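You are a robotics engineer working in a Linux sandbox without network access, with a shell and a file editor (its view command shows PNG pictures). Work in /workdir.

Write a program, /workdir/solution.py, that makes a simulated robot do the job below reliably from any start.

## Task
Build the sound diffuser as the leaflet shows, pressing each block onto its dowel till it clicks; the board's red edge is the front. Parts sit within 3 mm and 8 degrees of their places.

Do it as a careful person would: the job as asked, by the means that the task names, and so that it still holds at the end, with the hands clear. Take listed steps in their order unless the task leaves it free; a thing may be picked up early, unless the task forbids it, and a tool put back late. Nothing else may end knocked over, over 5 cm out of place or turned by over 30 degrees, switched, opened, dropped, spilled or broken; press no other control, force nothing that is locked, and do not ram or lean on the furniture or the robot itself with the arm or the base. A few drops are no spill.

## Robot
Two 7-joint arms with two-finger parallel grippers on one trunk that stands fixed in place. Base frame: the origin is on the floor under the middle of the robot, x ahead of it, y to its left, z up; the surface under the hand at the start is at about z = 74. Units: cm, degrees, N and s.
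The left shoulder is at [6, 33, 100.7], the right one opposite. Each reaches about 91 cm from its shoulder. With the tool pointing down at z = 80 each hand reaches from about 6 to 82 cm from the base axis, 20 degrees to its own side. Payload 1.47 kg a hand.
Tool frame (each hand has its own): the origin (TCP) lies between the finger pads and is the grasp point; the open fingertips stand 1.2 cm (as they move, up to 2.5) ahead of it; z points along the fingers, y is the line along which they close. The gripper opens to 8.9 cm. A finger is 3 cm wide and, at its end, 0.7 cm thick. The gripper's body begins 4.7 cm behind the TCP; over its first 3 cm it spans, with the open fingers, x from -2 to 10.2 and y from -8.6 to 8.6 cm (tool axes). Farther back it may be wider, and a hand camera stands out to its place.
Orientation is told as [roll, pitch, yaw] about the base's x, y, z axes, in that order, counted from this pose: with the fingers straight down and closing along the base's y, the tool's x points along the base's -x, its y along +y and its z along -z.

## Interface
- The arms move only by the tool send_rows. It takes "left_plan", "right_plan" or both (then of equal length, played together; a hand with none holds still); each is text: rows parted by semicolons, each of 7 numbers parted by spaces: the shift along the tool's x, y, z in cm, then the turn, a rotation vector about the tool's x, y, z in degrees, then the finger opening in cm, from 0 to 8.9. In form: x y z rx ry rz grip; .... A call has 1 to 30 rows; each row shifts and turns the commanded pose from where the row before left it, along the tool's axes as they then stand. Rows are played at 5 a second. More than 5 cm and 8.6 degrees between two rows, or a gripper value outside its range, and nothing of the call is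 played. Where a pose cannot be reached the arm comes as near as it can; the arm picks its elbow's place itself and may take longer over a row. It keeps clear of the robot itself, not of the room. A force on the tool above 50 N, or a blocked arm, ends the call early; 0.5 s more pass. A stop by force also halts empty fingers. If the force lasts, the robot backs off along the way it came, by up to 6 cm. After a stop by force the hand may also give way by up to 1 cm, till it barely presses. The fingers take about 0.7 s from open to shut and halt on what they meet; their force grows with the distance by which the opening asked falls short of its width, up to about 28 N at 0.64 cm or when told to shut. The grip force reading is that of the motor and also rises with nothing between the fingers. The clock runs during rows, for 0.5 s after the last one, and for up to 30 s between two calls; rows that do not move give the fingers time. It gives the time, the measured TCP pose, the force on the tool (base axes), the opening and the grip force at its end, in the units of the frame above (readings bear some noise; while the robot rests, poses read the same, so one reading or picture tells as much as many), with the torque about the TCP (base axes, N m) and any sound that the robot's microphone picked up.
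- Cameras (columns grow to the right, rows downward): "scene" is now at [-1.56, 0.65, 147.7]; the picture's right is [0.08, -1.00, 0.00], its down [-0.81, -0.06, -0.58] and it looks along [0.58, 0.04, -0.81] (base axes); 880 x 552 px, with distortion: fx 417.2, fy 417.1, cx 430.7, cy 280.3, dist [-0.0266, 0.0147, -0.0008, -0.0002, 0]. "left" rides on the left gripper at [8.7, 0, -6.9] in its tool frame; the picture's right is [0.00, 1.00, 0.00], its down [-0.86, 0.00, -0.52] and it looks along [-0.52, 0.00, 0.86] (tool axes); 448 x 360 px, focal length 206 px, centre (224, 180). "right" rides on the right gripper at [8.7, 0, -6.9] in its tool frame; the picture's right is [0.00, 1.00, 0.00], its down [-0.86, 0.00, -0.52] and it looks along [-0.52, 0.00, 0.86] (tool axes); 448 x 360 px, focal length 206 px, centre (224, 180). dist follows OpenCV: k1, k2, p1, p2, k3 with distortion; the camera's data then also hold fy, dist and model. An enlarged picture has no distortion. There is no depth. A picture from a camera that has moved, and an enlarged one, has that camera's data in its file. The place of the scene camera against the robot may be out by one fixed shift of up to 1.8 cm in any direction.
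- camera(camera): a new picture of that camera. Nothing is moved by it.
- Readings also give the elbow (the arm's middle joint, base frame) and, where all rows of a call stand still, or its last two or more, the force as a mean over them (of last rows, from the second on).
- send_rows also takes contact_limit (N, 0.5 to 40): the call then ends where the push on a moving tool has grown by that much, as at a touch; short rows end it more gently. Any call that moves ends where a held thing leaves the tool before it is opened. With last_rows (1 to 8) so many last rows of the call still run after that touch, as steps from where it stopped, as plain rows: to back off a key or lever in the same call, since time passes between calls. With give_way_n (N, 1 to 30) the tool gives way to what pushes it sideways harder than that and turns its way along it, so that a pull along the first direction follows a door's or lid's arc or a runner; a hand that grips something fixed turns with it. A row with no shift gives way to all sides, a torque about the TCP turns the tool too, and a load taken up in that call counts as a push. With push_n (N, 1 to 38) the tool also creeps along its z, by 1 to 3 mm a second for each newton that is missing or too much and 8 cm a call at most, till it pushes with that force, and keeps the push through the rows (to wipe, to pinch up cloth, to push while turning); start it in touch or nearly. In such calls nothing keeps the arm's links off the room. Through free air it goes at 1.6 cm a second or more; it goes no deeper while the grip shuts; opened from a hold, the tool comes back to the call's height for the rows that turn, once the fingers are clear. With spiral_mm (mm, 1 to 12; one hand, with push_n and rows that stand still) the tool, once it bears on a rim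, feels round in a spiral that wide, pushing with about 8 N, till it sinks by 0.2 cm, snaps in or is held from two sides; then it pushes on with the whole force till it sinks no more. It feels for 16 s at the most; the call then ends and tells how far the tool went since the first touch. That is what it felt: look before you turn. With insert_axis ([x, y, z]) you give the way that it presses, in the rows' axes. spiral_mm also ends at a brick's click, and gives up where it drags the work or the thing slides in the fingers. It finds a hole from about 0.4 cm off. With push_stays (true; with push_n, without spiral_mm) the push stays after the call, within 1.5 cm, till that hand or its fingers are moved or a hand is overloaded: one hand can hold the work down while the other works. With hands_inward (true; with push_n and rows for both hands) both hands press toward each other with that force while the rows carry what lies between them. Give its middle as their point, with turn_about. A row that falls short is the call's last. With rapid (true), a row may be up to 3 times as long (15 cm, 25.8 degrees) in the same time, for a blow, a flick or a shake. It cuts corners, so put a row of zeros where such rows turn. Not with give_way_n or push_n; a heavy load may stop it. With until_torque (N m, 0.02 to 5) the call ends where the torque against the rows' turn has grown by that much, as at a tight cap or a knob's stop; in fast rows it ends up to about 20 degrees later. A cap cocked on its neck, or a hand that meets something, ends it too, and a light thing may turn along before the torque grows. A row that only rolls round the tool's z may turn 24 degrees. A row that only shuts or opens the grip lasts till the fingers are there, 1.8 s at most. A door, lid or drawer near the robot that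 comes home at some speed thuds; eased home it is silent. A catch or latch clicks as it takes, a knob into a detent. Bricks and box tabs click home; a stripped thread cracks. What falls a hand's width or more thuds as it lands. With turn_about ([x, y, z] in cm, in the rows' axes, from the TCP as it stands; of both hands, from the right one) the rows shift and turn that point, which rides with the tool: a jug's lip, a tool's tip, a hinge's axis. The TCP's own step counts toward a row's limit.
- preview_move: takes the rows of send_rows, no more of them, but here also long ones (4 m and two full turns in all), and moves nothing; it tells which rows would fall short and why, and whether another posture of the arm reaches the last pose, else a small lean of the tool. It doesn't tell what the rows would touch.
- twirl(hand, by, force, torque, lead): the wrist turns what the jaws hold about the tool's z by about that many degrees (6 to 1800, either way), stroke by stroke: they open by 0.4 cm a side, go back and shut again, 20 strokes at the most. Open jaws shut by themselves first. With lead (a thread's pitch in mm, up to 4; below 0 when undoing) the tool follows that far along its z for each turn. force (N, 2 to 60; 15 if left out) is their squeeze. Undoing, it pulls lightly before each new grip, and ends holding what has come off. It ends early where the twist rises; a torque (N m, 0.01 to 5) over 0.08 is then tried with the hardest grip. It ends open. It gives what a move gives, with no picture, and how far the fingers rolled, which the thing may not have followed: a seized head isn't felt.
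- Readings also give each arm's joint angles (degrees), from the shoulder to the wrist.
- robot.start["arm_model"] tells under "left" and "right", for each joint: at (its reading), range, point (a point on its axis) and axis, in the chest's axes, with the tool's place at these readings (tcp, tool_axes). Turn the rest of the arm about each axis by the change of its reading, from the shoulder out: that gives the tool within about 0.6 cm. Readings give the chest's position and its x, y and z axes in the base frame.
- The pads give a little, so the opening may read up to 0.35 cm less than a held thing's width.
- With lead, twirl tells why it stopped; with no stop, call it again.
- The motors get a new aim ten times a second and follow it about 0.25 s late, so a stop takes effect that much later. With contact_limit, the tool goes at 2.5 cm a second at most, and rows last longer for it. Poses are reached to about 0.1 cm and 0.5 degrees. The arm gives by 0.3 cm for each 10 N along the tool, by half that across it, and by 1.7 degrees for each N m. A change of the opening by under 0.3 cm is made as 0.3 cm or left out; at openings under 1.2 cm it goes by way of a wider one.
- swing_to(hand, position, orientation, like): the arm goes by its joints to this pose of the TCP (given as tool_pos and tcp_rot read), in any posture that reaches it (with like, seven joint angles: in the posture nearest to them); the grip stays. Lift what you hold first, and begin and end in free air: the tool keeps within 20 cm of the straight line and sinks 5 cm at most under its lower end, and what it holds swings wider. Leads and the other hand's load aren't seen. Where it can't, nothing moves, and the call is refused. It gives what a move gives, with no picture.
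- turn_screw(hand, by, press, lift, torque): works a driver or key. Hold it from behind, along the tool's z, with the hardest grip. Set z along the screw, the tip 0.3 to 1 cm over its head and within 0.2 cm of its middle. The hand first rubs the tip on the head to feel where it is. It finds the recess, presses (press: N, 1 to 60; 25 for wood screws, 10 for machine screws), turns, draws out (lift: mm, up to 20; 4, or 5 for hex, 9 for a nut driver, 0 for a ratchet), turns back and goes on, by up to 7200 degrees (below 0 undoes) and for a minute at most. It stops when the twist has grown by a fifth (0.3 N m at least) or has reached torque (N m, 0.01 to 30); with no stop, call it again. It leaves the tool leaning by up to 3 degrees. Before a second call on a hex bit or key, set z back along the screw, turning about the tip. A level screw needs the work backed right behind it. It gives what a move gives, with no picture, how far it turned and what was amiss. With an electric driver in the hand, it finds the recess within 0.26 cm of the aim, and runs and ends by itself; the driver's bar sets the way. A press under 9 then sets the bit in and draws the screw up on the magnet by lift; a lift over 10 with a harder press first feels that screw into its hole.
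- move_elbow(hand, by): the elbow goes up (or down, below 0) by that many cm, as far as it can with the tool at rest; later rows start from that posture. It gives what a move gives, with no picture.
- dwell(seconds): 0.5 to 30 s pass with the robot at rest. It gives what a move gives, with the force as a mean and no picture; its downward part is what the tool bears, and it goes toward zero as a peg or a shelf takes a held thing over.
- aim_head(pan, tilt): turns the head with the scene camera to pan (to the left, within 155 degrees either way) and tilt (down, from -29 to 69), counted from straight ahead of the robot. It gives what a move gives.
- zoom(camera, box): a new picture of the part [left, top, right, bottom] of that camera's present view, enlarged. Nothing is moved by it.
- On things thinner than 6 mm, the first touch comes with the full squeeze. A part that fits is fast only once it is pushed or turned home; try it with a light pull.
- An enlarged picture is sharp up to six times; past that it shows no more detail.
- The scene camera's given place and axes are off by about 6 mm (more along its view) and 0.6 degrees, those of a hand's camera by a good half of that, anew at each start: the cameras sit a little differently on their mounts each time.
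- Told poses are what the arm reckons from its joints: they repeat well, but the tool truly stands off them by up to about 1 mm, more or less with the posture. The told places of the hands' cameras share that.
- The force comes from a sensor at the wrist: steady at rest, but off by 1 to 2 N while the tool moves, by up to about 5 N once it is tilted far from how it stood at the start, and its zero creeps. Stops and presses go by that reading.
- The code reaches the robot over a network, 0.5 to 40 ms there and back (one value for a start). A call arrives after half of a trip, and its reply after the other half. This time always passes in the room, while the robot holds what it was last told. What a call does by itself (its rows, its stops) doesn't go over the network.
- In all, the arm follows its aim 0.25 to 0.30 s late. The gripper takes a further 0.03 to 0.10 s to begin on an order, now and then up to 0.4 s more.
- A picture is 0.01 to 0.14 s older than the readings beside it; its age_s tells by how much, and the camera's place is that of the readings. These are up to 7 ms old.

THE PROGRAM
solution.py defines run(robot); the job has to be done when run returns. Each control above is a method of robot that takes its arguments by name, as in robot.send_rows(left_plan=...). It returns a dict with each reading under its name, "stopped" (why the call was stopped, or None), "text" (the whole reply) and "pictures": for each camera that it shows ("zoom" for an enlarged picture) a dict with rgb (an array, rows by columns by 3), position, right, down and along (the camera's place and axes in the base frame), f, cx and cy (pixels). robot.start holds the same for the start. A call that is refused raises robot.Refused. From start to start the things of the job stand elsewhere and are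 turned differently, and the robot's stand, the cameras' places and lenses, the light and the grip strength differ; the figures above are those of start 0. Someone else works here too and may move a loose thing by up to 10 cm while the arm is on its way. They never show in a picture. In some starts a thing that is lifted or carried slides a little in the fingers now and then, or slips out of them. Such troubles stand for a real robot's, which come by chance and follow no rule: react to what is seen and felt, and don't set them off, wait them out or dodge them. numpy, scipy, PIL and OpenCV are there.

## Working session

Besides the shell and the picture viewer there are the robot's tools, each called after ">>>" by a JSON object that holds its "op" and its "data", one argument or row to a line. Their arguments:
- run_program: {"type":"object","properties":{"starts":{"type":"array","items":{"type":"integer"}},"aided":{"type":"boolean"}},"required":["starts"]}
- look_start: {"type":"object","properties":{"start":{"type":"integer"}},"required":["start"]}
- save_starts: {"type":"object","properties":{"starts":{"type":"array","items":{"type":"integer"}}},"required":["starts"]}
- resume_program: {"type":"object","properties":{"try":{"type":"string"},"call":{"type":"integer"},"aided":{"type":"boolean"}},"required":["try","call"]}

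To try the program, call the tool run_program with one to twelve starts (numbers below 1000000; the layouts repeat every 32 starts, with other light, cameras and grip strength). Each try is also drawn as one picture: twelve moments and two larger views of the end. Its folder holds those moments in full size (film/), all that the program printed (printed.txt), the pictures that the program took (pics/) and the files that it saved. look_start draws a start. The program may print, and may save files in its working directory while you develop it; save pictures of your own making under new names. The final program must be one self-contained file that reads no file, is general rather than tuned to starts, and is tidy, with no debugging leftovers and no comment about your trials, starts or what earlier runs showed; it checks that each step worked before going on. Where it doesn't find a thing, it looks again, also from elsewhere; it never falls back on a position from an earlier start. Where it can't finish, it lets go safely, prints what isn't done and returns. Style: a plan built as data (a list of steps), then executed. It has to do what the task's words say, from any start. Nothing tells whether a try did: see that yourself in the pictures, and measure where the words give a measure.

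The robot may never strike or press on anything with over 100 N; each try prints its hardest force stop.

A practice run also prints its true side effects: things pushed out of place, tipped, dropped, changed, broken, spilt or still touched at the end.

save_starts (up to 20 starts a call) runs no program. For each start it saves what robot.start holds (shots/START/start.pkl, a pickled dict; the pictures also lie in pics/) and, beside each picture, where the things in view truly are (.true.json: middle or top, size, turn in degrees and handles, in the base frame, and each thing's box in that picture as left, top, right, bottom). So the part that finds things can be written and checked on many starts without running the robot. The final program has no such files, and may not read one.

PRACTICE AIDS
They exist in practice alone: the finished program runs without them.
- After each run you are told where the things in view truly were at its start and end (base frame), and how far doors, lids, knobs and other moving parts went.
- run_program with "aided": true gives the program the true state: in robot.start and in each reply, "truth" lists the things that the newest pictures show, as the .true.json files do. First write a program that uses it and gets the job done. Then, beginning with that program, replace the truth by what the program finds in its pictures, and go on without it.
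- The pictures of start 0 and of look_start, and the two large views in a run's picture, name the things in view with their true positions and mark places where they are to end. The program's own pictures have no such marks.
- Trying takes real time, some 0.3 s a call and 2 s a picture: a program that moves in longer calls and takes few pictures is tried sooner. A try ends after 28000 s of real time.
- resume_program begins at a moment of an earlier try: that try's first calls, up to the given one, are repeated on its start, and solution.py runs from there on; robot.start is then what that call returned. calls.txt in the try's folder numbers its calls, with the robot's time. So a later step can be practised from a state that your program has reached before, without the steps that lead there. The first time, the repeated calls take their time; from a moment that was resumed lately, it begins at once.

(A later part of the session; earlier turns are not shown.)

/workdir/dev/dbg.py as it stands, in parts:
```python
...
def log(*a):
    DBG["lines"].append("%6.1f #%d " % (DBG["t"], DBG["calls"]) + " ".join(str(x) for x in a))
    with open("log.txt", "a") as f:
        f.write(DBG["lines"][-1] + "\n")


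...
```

View /workdir/v/a.png

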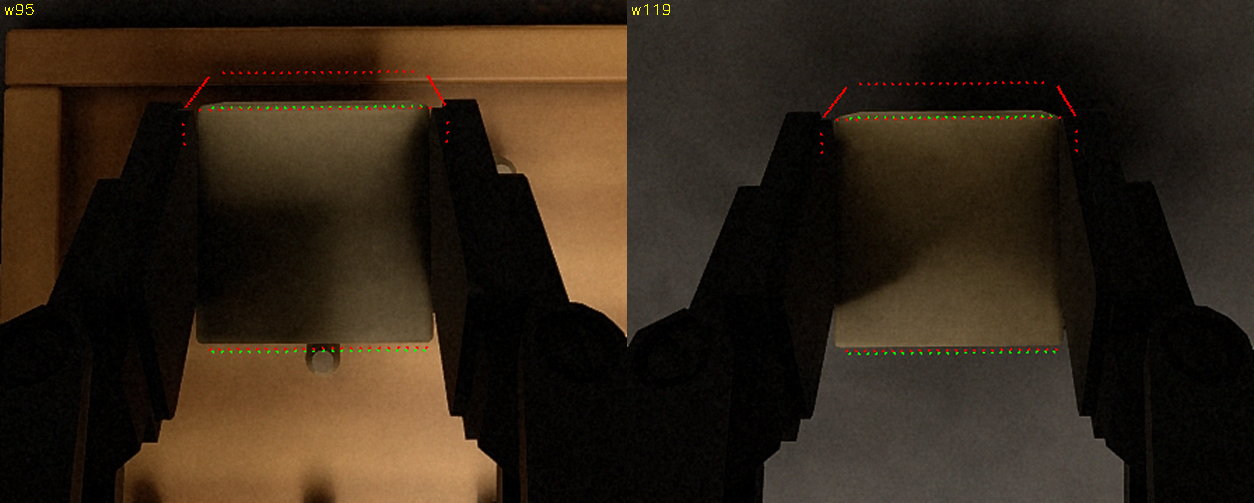

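```bash
cd /workdir && cat > dev/sum.py <<'E'
import sys,re,numpy as np
def nums(s): return [float(x) for x in re.findall(r'-?\d+\.?\d*',s)]
for run in sys.argv[1:]:
    print('##',run);cur=None
    for l in open(f'runs/{run}/log.txt'):
        b=l[7:].split(' ',1)[1].strip();call=l[7:].split(' ')[0]
        if b.startswith('MOVE'):
            if cur:print(cur)
            w=b.split();cur=f"{call} {w[1][0]} {w[2][0]} {w[3][:3]} {b.split('tilt ')[1].split()[0]}:"
        elif cur is None: continue
        elif b.startswith('sight hold'):
            n=nums(b);cur+=f" H{n[0]:.1f}({n[2]:.2f},{n[4]:.2f},{n[6]:.1f})"
        elif b.startswith('sight board'): cur+=f" B{nums(b)[0]:.1f}"
        elif b.startswith('lowered'): n=nums(b);cur+=f" L{n[2]:.2f}/{n[3]}"
        elif b.startswith('coax'): cur+=" c"
        elif b.startswith('set down'): cur+=f" D{nums(b)[2]:.2f}"
        elif b.startswith('push') and b.endswith('clicks 1'): cur+=f" P{nums(b)[0]:.0f}"
        elif b.startswith('!!') and 'snap' not in b: cur+=' '+b[:90]
        elif b.startswith('Trouble'): cur+=' T:'+b.split("': ")[-1][:45]
    print(cur)
E
python dev/sum.py 013_start0 013_start8 | grep -v "^#[0-9]* . . \(sta\|lay\) [-0-9/]*:$" | cut -c1-200
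```

```text
## 013_start0
#81 l c ins 12/12: H0.8(-0.08,0.13,-0.1) B0.7 H0.8(-0.05,0.02,0.1) B0.7 L0.86/1.2 c L0.05/1.2 P20
#121 l c ins 0/0: H0.9(-0.05,0.15,-1.0) B0.8 H0.8(-0.04,-0.01,-0.0) B0.8 L0.85/2.5 c L0.06/2.5 P10
#154 l c ins 0/0: H1.0(-0.13,0.12,-0.3) B0.8 H0.9(0.01,-0.08,-0.5) B0.8 L0.91/1.2 c L0.11/1.2 P20
#194 l c ins 0/-0: H0.9(-0.02,0.04,-1.2) B0.8 H0.9(-0.03,-0.02,0.1) B0.7 L0.11/1.2 P10
#224 l c ins 0/0: H0.9(-0.05,0.19,-0.8) B0.8 H0.9(0.05,-0.05,-0.5) B0.8 L0.07/1.2 P10
#257 r o sta -30/60: H0.7(-0.26,0.73,-1.1) H0.8(0.01,-0.36,3.1) H0.8(0.36,0.04,12.9) H0.8(0.09,-0.12,0.2) D0.24
#282 l o ins 0/-0: H0.9(-0.12,0.17,-1.1) B0.7 H0.9(0.01,-0.04,0.0) B0.8 L0.88/2.5 c L0.08/2.5 P16
#322 r o sta -15/75: H1.0(0.07,-0.03,0.6) D0.39
#339 l o ins 0/-0: H1.0(0.05,0.16,-0.2) B0.7 H1.0(-0.03,-0.02,0.1) B0.7 L0.02/2.5 P20
#378 r o sta -30/60: H1.0(0.02,0.04,0.9) H1.0(-0.03,-0.06,-0.0) D-0.03
#400 r o ins 0/0: H1.0(0.06,0.00,-0.2) B0.8 H1.0(-0.00,0.07,0.6) B0.8 L0.84/2.5 c L-0.02/2.5 P20
#441 r o sta -15/75: H1.0(-0.08,-0.01,0.7) D0.28
#458 l o ins 0/0: H1.0(-0.04,0.12,-0.5) B0.8 H0.9(0.03,-0.04,-0.1) B0.8 L0.78/5.0 c L-0.03/5.0 P16
#500 l t sta -15/75: H1.0(-0.11,0.16,0.2) D-0.07
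#517 l t ins 12/12: H0.9(-0.04,0.24,-0.3) B0.7 H0.8(-0.04,-0.01,0.4) B0.7 L0.69/5.0 c L-0.13/5.0 P10
#550 l t sta -30/60: H0.9(0.14,-0.08,1.7) H0.8(0.06,0.00,0.9) H0.9(0.02,0.02,0.4) H0.9(-0.01,0.02,0.2) H0.9(0.02,0.01,0.2) H1.0(-0.13,0.06,-1.9) D-0.11
#579 l t ins 12/12: H0.9(-0.01,0.26,-0.5) B0.7 H0.8(-0.04,0.02,0.2) B0.7 L0.72/5.0 c L-0.16/5.0 P16
#618 l t sta -30/60: H1.0(-0.03,0.07,-0.1) D-0.14
#634 l t ins 0/0: H1.0(-0.08,0.15,0.2) B0.8 H0.9(-0.00,-0.02,0.2) B0.7 L-0.04/5.0 P20
#674 l t sta 60/-30: H1.0(-0.05,0.14,-1.2) D-0.07
#692 l t ins 0/0: H0.9(-0.13,0.14,-0.4) B0.7 H0.9(0.05,-0.00,-0.3) B0.6 L0.69/7.5 c L0.21/7.5 P20
#732 l t sta -30/60: H1.0(-0.09,0.11,0.2) D-0.14
#747 l t ins 0/0: H0.9(-0.17,0.19,-0.2) B0.7 H0.9(-0.01,0.00,0.2) B0.7 L0.71/5.0 c L0.17/5.0 P16
#786 l b sta 45/-45: H1.0(-0.10,0.08,0.1) H1.0(0.02,0.00,-0.1) H1.0(0.00,-0.01,-0.1) H1.0(-0.00,0.00,0.2) H1.0(-0.11,0.10,-0.5) D-0.10
#817 l b ins 12/12: H0.9(-0.08,0.26,0.1) B0.7 H0.9(0.02,-0.00,0.2) B0.7 L0.61/7.5 c L-0.17/7.5 P16
#857 l b sta -30/60: H1.0(0.04,0.12,0.0) D-0.19
#873 l b ins 12/12: H0.9(-0.04,0.13,0.1) B0.7 H0.9(-0.02,0.03,0.1) B0.7 L-0.11/10.0 P10
#905 r b sta 45/-45: H1.0(-0.13,0.02,-0.0) H1.0(-0.03,0.04,0.2) H1.0(0.08,0.16,0.3) D0.05
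#929 r b ins -24/-24: H0.9(-0.17,0.03,1.2) B0.7 H0.9(0.03,-0.04,-0.1) B0.7 L0.06/5.0 P16
#966 r b sta 60/-30: H0.9(-0.13,0.04,-1.6) D0.06
#983 l b ins 0/-0: H0.9(-0.05,0.14,0.2) B0.8 H0.9(-0.04,0.02,0.1) B0.7 L0.66/10.0 c L-0.07/10.0 P24
#1026 r b sta 45/-45: H1.0(-0.07,0.09,-0.1) D0.09
#1042 r b ins 0/0: H1.0(-0.07,0.03,-0.2) B0.8 H1.0(-0.00,0.05,0.1) B0.8 L0.74/10.0 c L-0.06/10.0 P16
## 013_start8
#80 l c ins 0/0: H0.8(0.02,0.03,0.1) B0.7 H0.9(-0.03,-0.02,1.1) B0.8 L0.86/1.2 c L0.07/1.2 P10
#112 l c ins 0/-0: H0.9(0.00,0.00,-0.8) B0.8 H0.9(-0.02,0.00,-0.2) B0.8 L0.86/1.2 c L0.07/1.2 P10
#144 l c ins 0/0: H1.0(-0.10,-0.00,-1.0) B0.8 H0.9(0.01,0.02,-0.1) B0.9 L0.10/2.5 P20
#183 l c ins 0/-0: H1.0(-0.16,0.01,-0.6) B0.8 H0.9(-0.03,0.01,-0.5) B0.9 L0.06/1.2 P20
#222 l c ins 0/-0: H0.9(-0.05,0.04,-0.9) B0.9 H0.9(-0.04,0.01,-0.2) B0.9 L0.85/1.2 c c c L0.02/1.2 P20
#269 l o sta 60/-30: H1.0(-0.07,0.04,-0.6) D0.02
#285 r o ins 0/0: H0.8(-0.18,0.09,0.8) B0.7 H0.9(-0.01,-0.01,0.2) B0.7 L0.90/2.5 c L0.04/2.5 P20
#326 r o sta -30/60: H1.0(-0.04,-0.14,0.3) D0.16
#343 r o ins 0/-0: H1.0(-0.06,0.22,0.4) B0.8 H1.0(-0.03,0.07,0.1) B0.8 L0.73/2.5 c L-0.05/2.5 P20
#385 r o sta -30/60: H1.0(-0.04,-0.03,0.8) H1.0(0.05,-0.01,-0.6) D0.04
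#409 r o ins 0/-0: H1.0(-0.05,0.07,0.8) B0.8 H1.0(0.01,0.00,-0.7) B0.8 L0.81/5.0 c c L-0.02/5.0 P20
#450 r o sta -30/60: H0.8(-0.04,-0.06,0.5) H0.9(0.00,-0.03,1.0) H1.0(-0.10,0.10,-1.1) D0.13
#476 r o ins 0/-0: H1.0(0.07,-0.03,0.4) B0.8 H1.0(0.03,-0.05,0.1) B0.8 L0.99/2.5 c L0.13/2.5 P20
#515 l t sta -30/60: H0.5(0.13,0.74,-3.2) H0.6(1.03,1.62,-4.9) H0.9(-0.13,0.22,-0.8) H0.9(-0.05,0.04,-0.4) D-0.04
#539 l t ins 0/0:
#547 l t ins 0/0: H1.0(-0.14,0.02,0.3) B0.7 H1.0(0.05,0.01,-0.3) B0.7 L0.02/5.0 P16
#585 l t sta -30/60: H0.9(-0.07,0.01,-0.1) H0.9(-0.02,-0.01,0.1) H0.9(-0.02,-0.02,-0.2) H0.9(-0.00,0.01,0.2) H0.9(0.01,0.01,0.2) H0.9(0.00,0.01,0.2) H0.9(-0.34,0.19,-0.7) D0.11
#616 l t ins 0/-0: H1.0(-0.14,0.00,0.2) B0.8 H1.0(-0.03,0.01,0.5) B0.8 L-0.07/5.0 P10
#644 l t sta 45/-45: H1.0(-0.06,-0.01,0.5) H1.0(0.00,0.02,0.1) H1.0(0.02,-0.01,0.1) D-0.02
#668 l t sta -15/75: H1.0(-0.05,0.05,0.3) H1.0(0.00,0.01,0.0) H1.0(-0.01,-0.00,0.0) H1.0(-0.25,0.31,0.0) D0.04
#695 l t ins 0/-0: H1.0(-0.05,0.02,-0.3) B0.9 H1.0(-0.04,0.01,0.0) B0.9 L0.17/5.0 P20
#733 l t sta -15/75: H0.9(0.03,0.05,0.3) H0.9(-0.01,0.02,-0.2) H0.9(-0.01,-0.01,0.1) H1.0(-0.05,0.01,0.1) D-0.03
#759 l t ins 0/-0: H1.0(-0.15,-0.02,-0.2) B0.8 H1.0(-0.01,0.03,0.2) B0.8 L-0.06/5.0 P16
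#796 l t sta -30/60: H1.0(-0.01,0.02,0.9) H1.0(-0.01,0.02,0.2) H1.0(-0.00,0.01,0.0) H1.0(-0.00,0.04,-0.1) D-0.03
#822 l t ins 0/-0: H0.9(-0.05,-0.01,-0.4) B0.8 H1.0(-0.05,0.01,0.1) B0.8 L0.73/7.5 c c L-0.11/7.5 P16
#865 r b sta 45/-45: H0.8(0.04,0.01,-13.5) D0.36
#882 r b ins 0/-0: H1.0(-0.03,0.08,-0.1) B0.7 H1.0(0.01,-0.01,0.2) B0.7 L0.63/5.0 c L-0.10/5.0 P12
#919 r b sta -30/60: H1.0(0.06,-0.04,0.3) D0.03
#934 r b ins 0/-0: H1.0(-0.04,0.10,-0.0) B0.7 H1.0(0.05,0.01,0.1) B0.7 L-0.18/7.5 P12
#970 r b sta 45/-45: H1.0(-0.05,0.15,-0.4) D-0.04
#986 r b ins 12/12: H0.7(-0.08,0.01,0.2) B0.7 H0.9(-0.03,0.02,0.1) B0.7 L0.71/10.0 c c c L-0.18/10.0 P12
#1028 l b lay 0/0: H1.0(-0.00,0.05,-0.2) D-0.01
#1042 l b sta 45/-45: !! ['stopped (left hand): the held thing left the tool; the commanded pose is now the meas
#1059 l b sta 45/-45: H1.0(-0.17,0.09,-0.5) D0.03
#1076 l b ins 0/0: H1.0(0.02,0.01,-0.0) B0.7 H1.0(0.04,-0.01,0.2) B0.7 L0.49/10.0 c c c c H1.0(0.11,0.49,1.1) B0.7 L-0.02/10.0 P10
#1119 r b lay 15/15: H1.0(-0.07,0.05,0.2) D-0.04
#1135 r b sta 45/-45: H1.0(-0.13,0.00,0.3) D-0.02
#1151 r b ins 0/-0: H1.0(-0.13,0.09,0.2) B0.7 H0.9(-0.00,-0.02,-0.0) B0.8 L-0.12/10.0 P10
```

```bash
cd /workdir && ls && wc -l dev/*.py
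```

```text
dev
m.py
pics
runs
shots
solution.py
st.py
start0
v
   411 dev/act.py
   226 dev/arm.py
    51 dev/base.py
    28 dev/build.py
    82 dev/dbg.py
    27 dev/e1.py
    16 dev/e2.py
    44 dev/e3.py
    38 dev/e4.py
    33 dev/e5.py
    19 dev/e6.py
    29 dev/e7.py
   265 dev/find.py
    19 dev/g.py
   106 dev/geo.py
    29 dev/head.py
    41 dev/kin0.py
    76 dev/kit.py
    34 dev/lib.py
    10 dev/mont.py
   313 dev/plan.py
    99 dev/room.py
   141 dev/scene.py
    22 dev/st2.py
    20 dev/sum.py
    17 dev/t1.py
    37 dev/t2.py
    22 dev/t3.py
    24 dev/t4.py
    39 dev/t5.py
    13 dev/t6.py
    28 dev/t7.py
    31 dev/t8.py
     8 dev/t9.py
   169 dev/vis.py
  2567 total
```

```bash
cd /workdir && cat dev/head.py dev/geo.py dev/vis.py dev/kit.py
```

```text
"""Builds the sound diffuser: reads the leaflet, stands the blocks up and presses each onto its dowel.

Lengths are in cm and angles in degrees. Poses are 4x4 matrices in the base frame.
"""
import copy
import dataclasses
import functools
import itertools
from dataclasses import dataclass

import cv2
import numpy as np
from scipy.spatial.transform import Rotation

TABLE = 74.0
PIXEL_MIDDLE = 0.5

# The kit. A block's z runs from its hole to its top; the board's red edge lies on its -y side.
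BLOCK_LENGTH = {"cream": 2.5, "orange": 5.0, "teal": 7.5, "blue": 10.0}
BLOCK_WIDTH = 4.0
COLUMNS, ROWS, PITCH = 5, 4, 4.1
BOARD_HALF = (11.85, 9.8)
PLATE_TOP, RIM_TOP, RIM_WIDTH, DOWEL_TOP = 1.8, 2.4, 1.5, 3.0


class Trouble(Exception):
    """A step did not go as planned; the scene has to be looked at afresh."""


# ---------------------------------------------------------------- geometry

UP = np.array([0.0, 0.0, 1.0])
TOOL_DOWN = np.diag([-1.0, 1.0, -1.0])
CORNERS = np.array(list(itertools.product((-1.0, 1.0), repeat=3)))


def unit(v):
    return v / np.maximum(np.linalg.norm(v, axis=-1, keepdims=True), 1e-9)


def turn(*rotvec):
    return Rotation.from_rotvec(np.array(rotvec, float), degrees=True).as_matrix()


def frame(position=(0, 0, 0), rotation=None):
    pose = np.eye(4)
    pose[:3, 3] = position
    if rotation is not None:
        pose[:3, :3] = rotation
    return pose


def inverse(pose):
    return frame(-pose[:3, :3].T @ pose[:3, 3], pose[:3, :3].T)


def apply(pose, points):
    return np.asarray(points, float) @ pose[:3, :3].T + pose[:3, 3]


def shifted(pose, by):
    return frame(pose[:3, 3] + by, pose[:3, :3])


def nudged(pose, step):
    """The pose shifted by step[:3] and turned about its own origin by step[3:], in outer axes."""
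    return frame(pose[:3, 3] + step[:3], turn(*step[3:]) @ pose[:3, :3])


def apart(a, b):
    """Distance and angle between two poses."""
    angle = Rotation.from_matrix(a[:3, :3].T @ b[:3, :3]).magnitude()
    return np.linalg.norm(a[:3, 3] - b[:3, 3]), np.degrees(angle)


def heading(v):
    return np.degrees(np.arctan2(v[1], v[0]))


@dataclass
class Box:
    pose: np.ndarray
    half: np.ndarray
    bevel: float = 0.1

    @staticmethod
    def between(low, high, bevel=0.1):
        low, high = np.array(low, float), np.array(high, float)
        return Box(frame((low + high) / 2), (high - low) / 2, bevel)

    def moved(self, pose):
        return Box(pose @ self.pose, self.half, self.bevel)

    def corners(self):
        return apply(self.pose, CORNERS * self.half)

    def distance(self, points):
        over = np.abs((points - self.pose[:3, 3]) @ self.pose[:3, :3]) - self.half
        return np.linalg.norm(np.maximum(over, 0), axis=-1) + np.minimum(over.max(-1), 0)

    def hides(self, eye, points):
        """Which of the points the box hides from the eye."""
        origin = (eye - self.pose[:3, 3]) @ self.pose[:3, :3]
        ray = (points - eye) @ self.pose[:3, :3]
        ray = np.where(np.abs(ray) < 1e-9, 1e-9, ray)
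        a, b = (-self.half - origin) / ray, (self.half - origin) / ray
        enter, leave = np.minimum(a, b).max(-1), np.maximum(a, b).min(-1)
        return (enter < leave) & (enter < 1) & (leave > 0)


def moved(boxes, pose):
    return [box.moved(pose) for box in boxes]


def skin(boxes, spacing):
    """Points spread over the faces of boxes."""
    points = []
    for box in boxes:
        steps = [np.linspace(-1, 1, int(np.ceil(2 * half / spacing)) + 1) for half in box.half]
        grid = np.array(list(itertools.product(*steps)))
        points.append(apply(box.pose, grid[np.abs(grid).max(1) == 1] * box.half))
    return np.vstack(points)


def surroundings(boxes, margin):
    return np.vstack([Box(box.pose, box.half + margin).corners() for box in boxes])


def hidden(eye, points, boxes):
    result = np.zeros(len(points), bool)
    for box in boxes:
        result |= box.hides(eye, points)
    return result


# ---------------------------------------------------------------- pictures and edge fitting

class View:
    """A picture with its camera; pose maps (right, down, along) to the base frame."""

    def __init__(self, picture, fix=None, blockers=()):
        self.rgb = picture["rgb"]
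        self.height, self.width = self.rgb.shape[:2]
        axes = np.stack([picture[k] for k in ("right", "down", "along")], 1)
        self.told = frame(picture["position"], Rotation.from_matrix(axes).as_matrix())
        self.pose = self.told if fix is None else self.told @ fix
        self.focal = np.array([picture["f"], picture.get("fy", picture["f"])])
        self.centre = np.array([picture["cx"], picture["cy"]]) - PIXEL_MIDDLE
        self.dist = picture.get("dist")
        self.blockers = list(blockers)

    @property
    def eye(self):
        return self.pose[:3, 3]

    def tones(self):
        """Brightness and two colour channels, scaled so that edges in shade count too."""
        level = np.log(cv2.GaussianBlur(self.rgb.astype(np.float32), (0, 0), 0.7) + 14)
        r, g, b = np.moveaxis(level, 2, 0)
        return np.dstack([(r + g + b) / 3, r - b, 1.2 * (g - (r + b) / 2)])

    def pixels(self, local):
        xy = local[..., :2] / np.maximum(local[..., 2:], 1e-3)
        if self.dist is not None:
            k1, k2, p1, p2, k3 = self.dist
            x, y = np.moveaxis(np.clip(xy, -2, 2), -1, 0)
            r = x * x + y * y
            gain = 1 + r * (k1 + r * (k2 + r * k3))
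            xy = np.stack([x * gain + 2 * p1 * x * y + p2 * (r + 2 * x * x),
                           y * gain + 2 * p2 * x * y + p1 * (r + 2 * y * y)], -1)
        return xy * self.focal + self.centre

    def project(self, points):
        return self.pixels((np.asarray(points, float) - self.eye) @ self.pose[:3, :3])

    def inside(self, uv, border=2):
        return ((uv >= border) & (uv <= (self.width - 1 - border, self.height - 1 - border))).all(-1)

    def sees(self, points, others=()):
        return self.inside(self.project(points)) & ~hidden(self.eye, points, self.blockers + list(others))


def sample(image, uv):
    """Values of an image at an array of pixel places."""
    uv = np.asarray(uv, np.float32)
    grid = uv.reshape(uv.shape[0], -1, 2)
    values = cv2.remap(image, grid, None, cv2.INTER_LINEAR, borderMode=cv2.BORDER_REPLICATE)
    return values.reshape(uv.shape[:-1] + image.shape[2:])


@functools.lru_cache(maxsize=None)
def edge_marks(half, spacing):
    """Points along the twelve edges of a box, their directions and the two faces' normals."""
    marks, axes = [], np.eye(3)
    for k in range(3):
        i, j = (k + 1) % 3, (k + 2) % 3
        count = max(1, round(2 * (half[k] - 0.2) / spacing))
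        for si, sj in itertools.product((-1, 1), repeat=2):
            for t in ((np.arange(count) + 0.5) / count * 2 - 1) * (half[k] - 0.2):
                a, b = si * axes[i], sj * axes[j]
                marks.append([t * axes[k] + a * half[i] + b * half[j], axes[k], a, b])
    return np.array(marks).transpose(1, 0, 2)


def visible_edges(view, boxes, others, spacing):
    """Points on those edges of the boxes that the view shows, with their directions."""
    points, ways = [], []
    for box in boxes:
        place, way, a, b = edge_marks(tuple(box.half), spacing) @ box.pose[:3, :3].T
        place = place + box.pose[:3, 3]
        ray = unit(view.eye - place)
        face_a, face_b = (ray * a).sum(1), (ray * b).sum(1)
        rim = unit(np.cross(way, ray))
        rim *= np.sign((rim * (a + b)).sum(1, keepdims=True))
        bulge = np.where((face_a * face_b > 0)[:, None], unit(a + b), rim)
        place = place + box.bevel * (bulge - a - b)
        keep = (np.maximum(face_a, face_b) > 0.1) & (place[:, 2] > TABLE + 0.3)
        points.append(place[keep])
        ways.append(way[keep])
    points, ways = np.vstack(points), np.vstack(ways)
    lifted = points + 0.3 * unit(view.eye - points)
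    keep = view.sees(lifted, list(boxes) + list(others))
    return points[keep], ways[keep]


def find_edges(view, points, ways, reach, spacing):
    """For each point, how many pixels along its normal the picture's edge lies, and how strong it is."""
    uv = view.project(points)
    along = view.project(points + ways * spacing / 2) - uv
    normal = unit(along)[:, ::-1] * (1, -1)
    depth = (points - view.eye) @ view.pose[:3, 2]
    span = np.clip(reach * view.focal[0] / depth, 1.6, 40)
    steps = np.arange(-np.ceil(span.max()) - 2, np.ceil(span.max()) + 2.1, 0.5)
    places = (uv[:, None, None] + normal[:, None, None] * steps[None, :, None, None]
              + along[:, None, None] * np.linspace(-0.8, 0.8, 5)[None, None, :, None])
    profile = sample(view.tones, places).mean(2)
    slope = np.linalg.norm(profile[:, 4:] - profile[:, :-4], axis=2)
    steps = steps[2:-2]
    peak = np.zeros_like(slope, bool)
    peak[:, 1:-1] = (slope[:, 1:-1] >= slope[:, :-2]) & (slope[:, 1:-1] > slope[:, 2:])
    nearness = 1 - 0.6 * (steps / span[:, None]) ** 2
    score = np.sqrt(slope) * nearness * peak * (np.abs(steps) <= span[:, None])
    rows, best = np.arange(len(uv)), score.argmax(1).clip(1, len(steps) - 2)
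    left, mid, right = (slope[rows, best + k] for k in (-1, 0, 1))
    offset = steps[best] + np.clip(0.25 * (right - left) / np.maximum(2 * mid - left - right, 1e-6), -0.3, 0.3)
    return uv, normal, offset, mid * (score[rows, best] > 0), view.focal[0] / depth


def fit_edges(sightings, model, spread, reaches, spacing=0.6):
    """Fits parameters so that the edges of boxes fall on the edges in pictures.

    A sighting is (view, boxes in their body's frame, other boxes that may hide them).
    model(x) gives a (camera pose, body pose) pair for each; spread is how far each parameter may stray.
    Gives the parameters, the share of edge points that were found in place, and their number.
    """
    spread = np.asarray(spread, float)
    x, free = np.zeros(len(spread)), np.flatnonzero(spread)
    share, count = 0.0, 0
    for reach in reaches:
        found = []
        for index, ((view, boxes, others), (camera, body)) in enumerate(zip(sightings, model(x))):
            view.tones
            view = copy.copy(view)
            view.pose = camera
            points, ways = visible_edges(view, moved(boxes, body), others, spacing)
            if len(points):
                uv, normal, offset, strength, scale = find_edges(view, points, ways, reach, spacing)
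                goal = (uv * normal).sum(1) + offset
                found.append((index, view, apply(inverse(body), points), normal, goal, strength, scale))
        if not found:
            return x, 0.0, 0

        def misses(values):
            pairs = model(values)
            return np.concatenate([
                (view.pixels(apply(inverse(pairs[i][0]) @ pairs[i][1], local)) * normal).sum(1) - goal
                for i, view, local, normal, goal, _, _ in found])

        strength, scale = (np.concatenate([f[k] for f in found]) for k in (5, 6))
        trust = np.clip((strength - 0.04) / 0.12, 0, 1)
        miss = misses(x)
        slopes = np.stack([(misses(x + 0.01 * np.eye(len(x))[k]) - miss) / 0.01 for k in free], 1)
        step = np.zeros(len(free))
        for width in (1.0, 0.5, 0.3, 0.3):
            soft = np.maximum(width * reach * scale, 0.5)
            weight = trust / (1 + ((miss + slopes @ step) / soft) ** 2) ** 2 / (2 + (0.15 * scale) ** 2)
            normal_matrix = slopes.T @ (weight[:, None] * slopes) + np.diag(spread[free] ** -2)
            step = -np.linalg.solve(normal_matrix, slopes.T @ (weight * miss) + x[free] / spread[free] ** 2)
        x[free] += step
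        in_place = (np.abs(miss + slopes @ step) < np.maximum(1.0, 0.08 * scale)) & (strength > 0.07)
        share, count = in_place.mean(), int(in_place.sum())
    return x, share, count


def fit_body(views, boxes, pose, spread, reaches, others=(), spacing=0.6):
    """The pose of one body as the views show it, the share of its edges found, and their number."""
    def model(x):
        return [(view.pose, nudged(pose, x)) for view in views]

    x, share, count = fit_edges([(view, boxes, others) for view in views], model, spread, reaches, spacing)
    return nudged(pose, x), share, count


# ---------------------------------------------------------------- the kit's parts

def block_shape(colour):
    return [Box(frame(), np.array([BLOCK_WIDTH, BLOCK_WIDTH, BLOCK_LENGTH[colour]]) / 2)]


def resting_pose(colour, xy, yaw, lying):
    """A block on the table; a lying one has its top end toward yaw."""
    if lying:
        return frame((*xy, TABLE + BLOCK_WIDTH / 2), turn(0, 0, yaw) @ turn(0, 90, 0))
    return frame((*xy, TABLE + BLOCK_LENGTH[colour] / 2), turn(0, 0, yaw))


@dataclass(eq=False)
class Block:
    colour: str
    pose: np.ndarray
    certainty: float = 0.0
    failures: int = 0
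    examined: bool = False

    @property
    def length(self):
        return BLOCK_LENGTH[self.colour]

    @property
    def centre(self):
        return self.pose[:3, 3]

    @property
    def lying(self):
        return abs(self.pose[2, 2]) < 0.7

    @property
    def upright(self):
        return self.pose[2, 2] > 0.97

    def boxes(self):
        return moved(block_shape(self.colour), self.pose)

    def weigh(self, evidence):
        """Adds evidence that the hole is where the pose says; turns the pose round if it is not."""
        self.certainty += evidence
        if self.certainty < 0:
            self.pose = self.pose @ frame(rotation=turn(180, 0, 0))
            self.certainty = -self.certainty


def rim_bars():
    a, b = BOARD_HALF
    c, d = a - RIM_WIDTH, b - RIM_WIDTH
    spans = [(-a, -b, a, -d), (-a, d, a, b), (-a, -d, -c, d), (c, -d, a, d)]
    return [Box.between((x0, y0, PLATE_TOP), (x1, y1, RIM_TOP)) for x0, y0, x1, y1 in spans]


RIM = rim_bars()
PLATE = Box.between((-BOARD_HALF[0], -BOARD_HALF[1], 0), (*BOARD_HALF, PLATE_TOP))
CELLS = list(itertools.product(range(COLUMNS), range(ROWS)))


def cell_xy(cell):
    """Columns count from the left and rows from the front."""
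    return PITCH * (np.array(cell) - ((COLUMNS - 1) / 2, (ROWS - 1) / 2))


def seat(cell, colour):
    return frame((*cell_xy(cell), PLATE_TOP + BLOCK_LENGTH[colour] / 2))


def seated_boxes(placed):
    return [box for cell, colour in placed.items() for box in moved(block_shape(colour), seat(cell, colour))]


DOWELS = [Box.between((*(cell_xy(c) - 0.4), PLATE_TOP), (*(cell_xy(c) + 0.4), DOWEL_TOP)) for c in CELLS]
```

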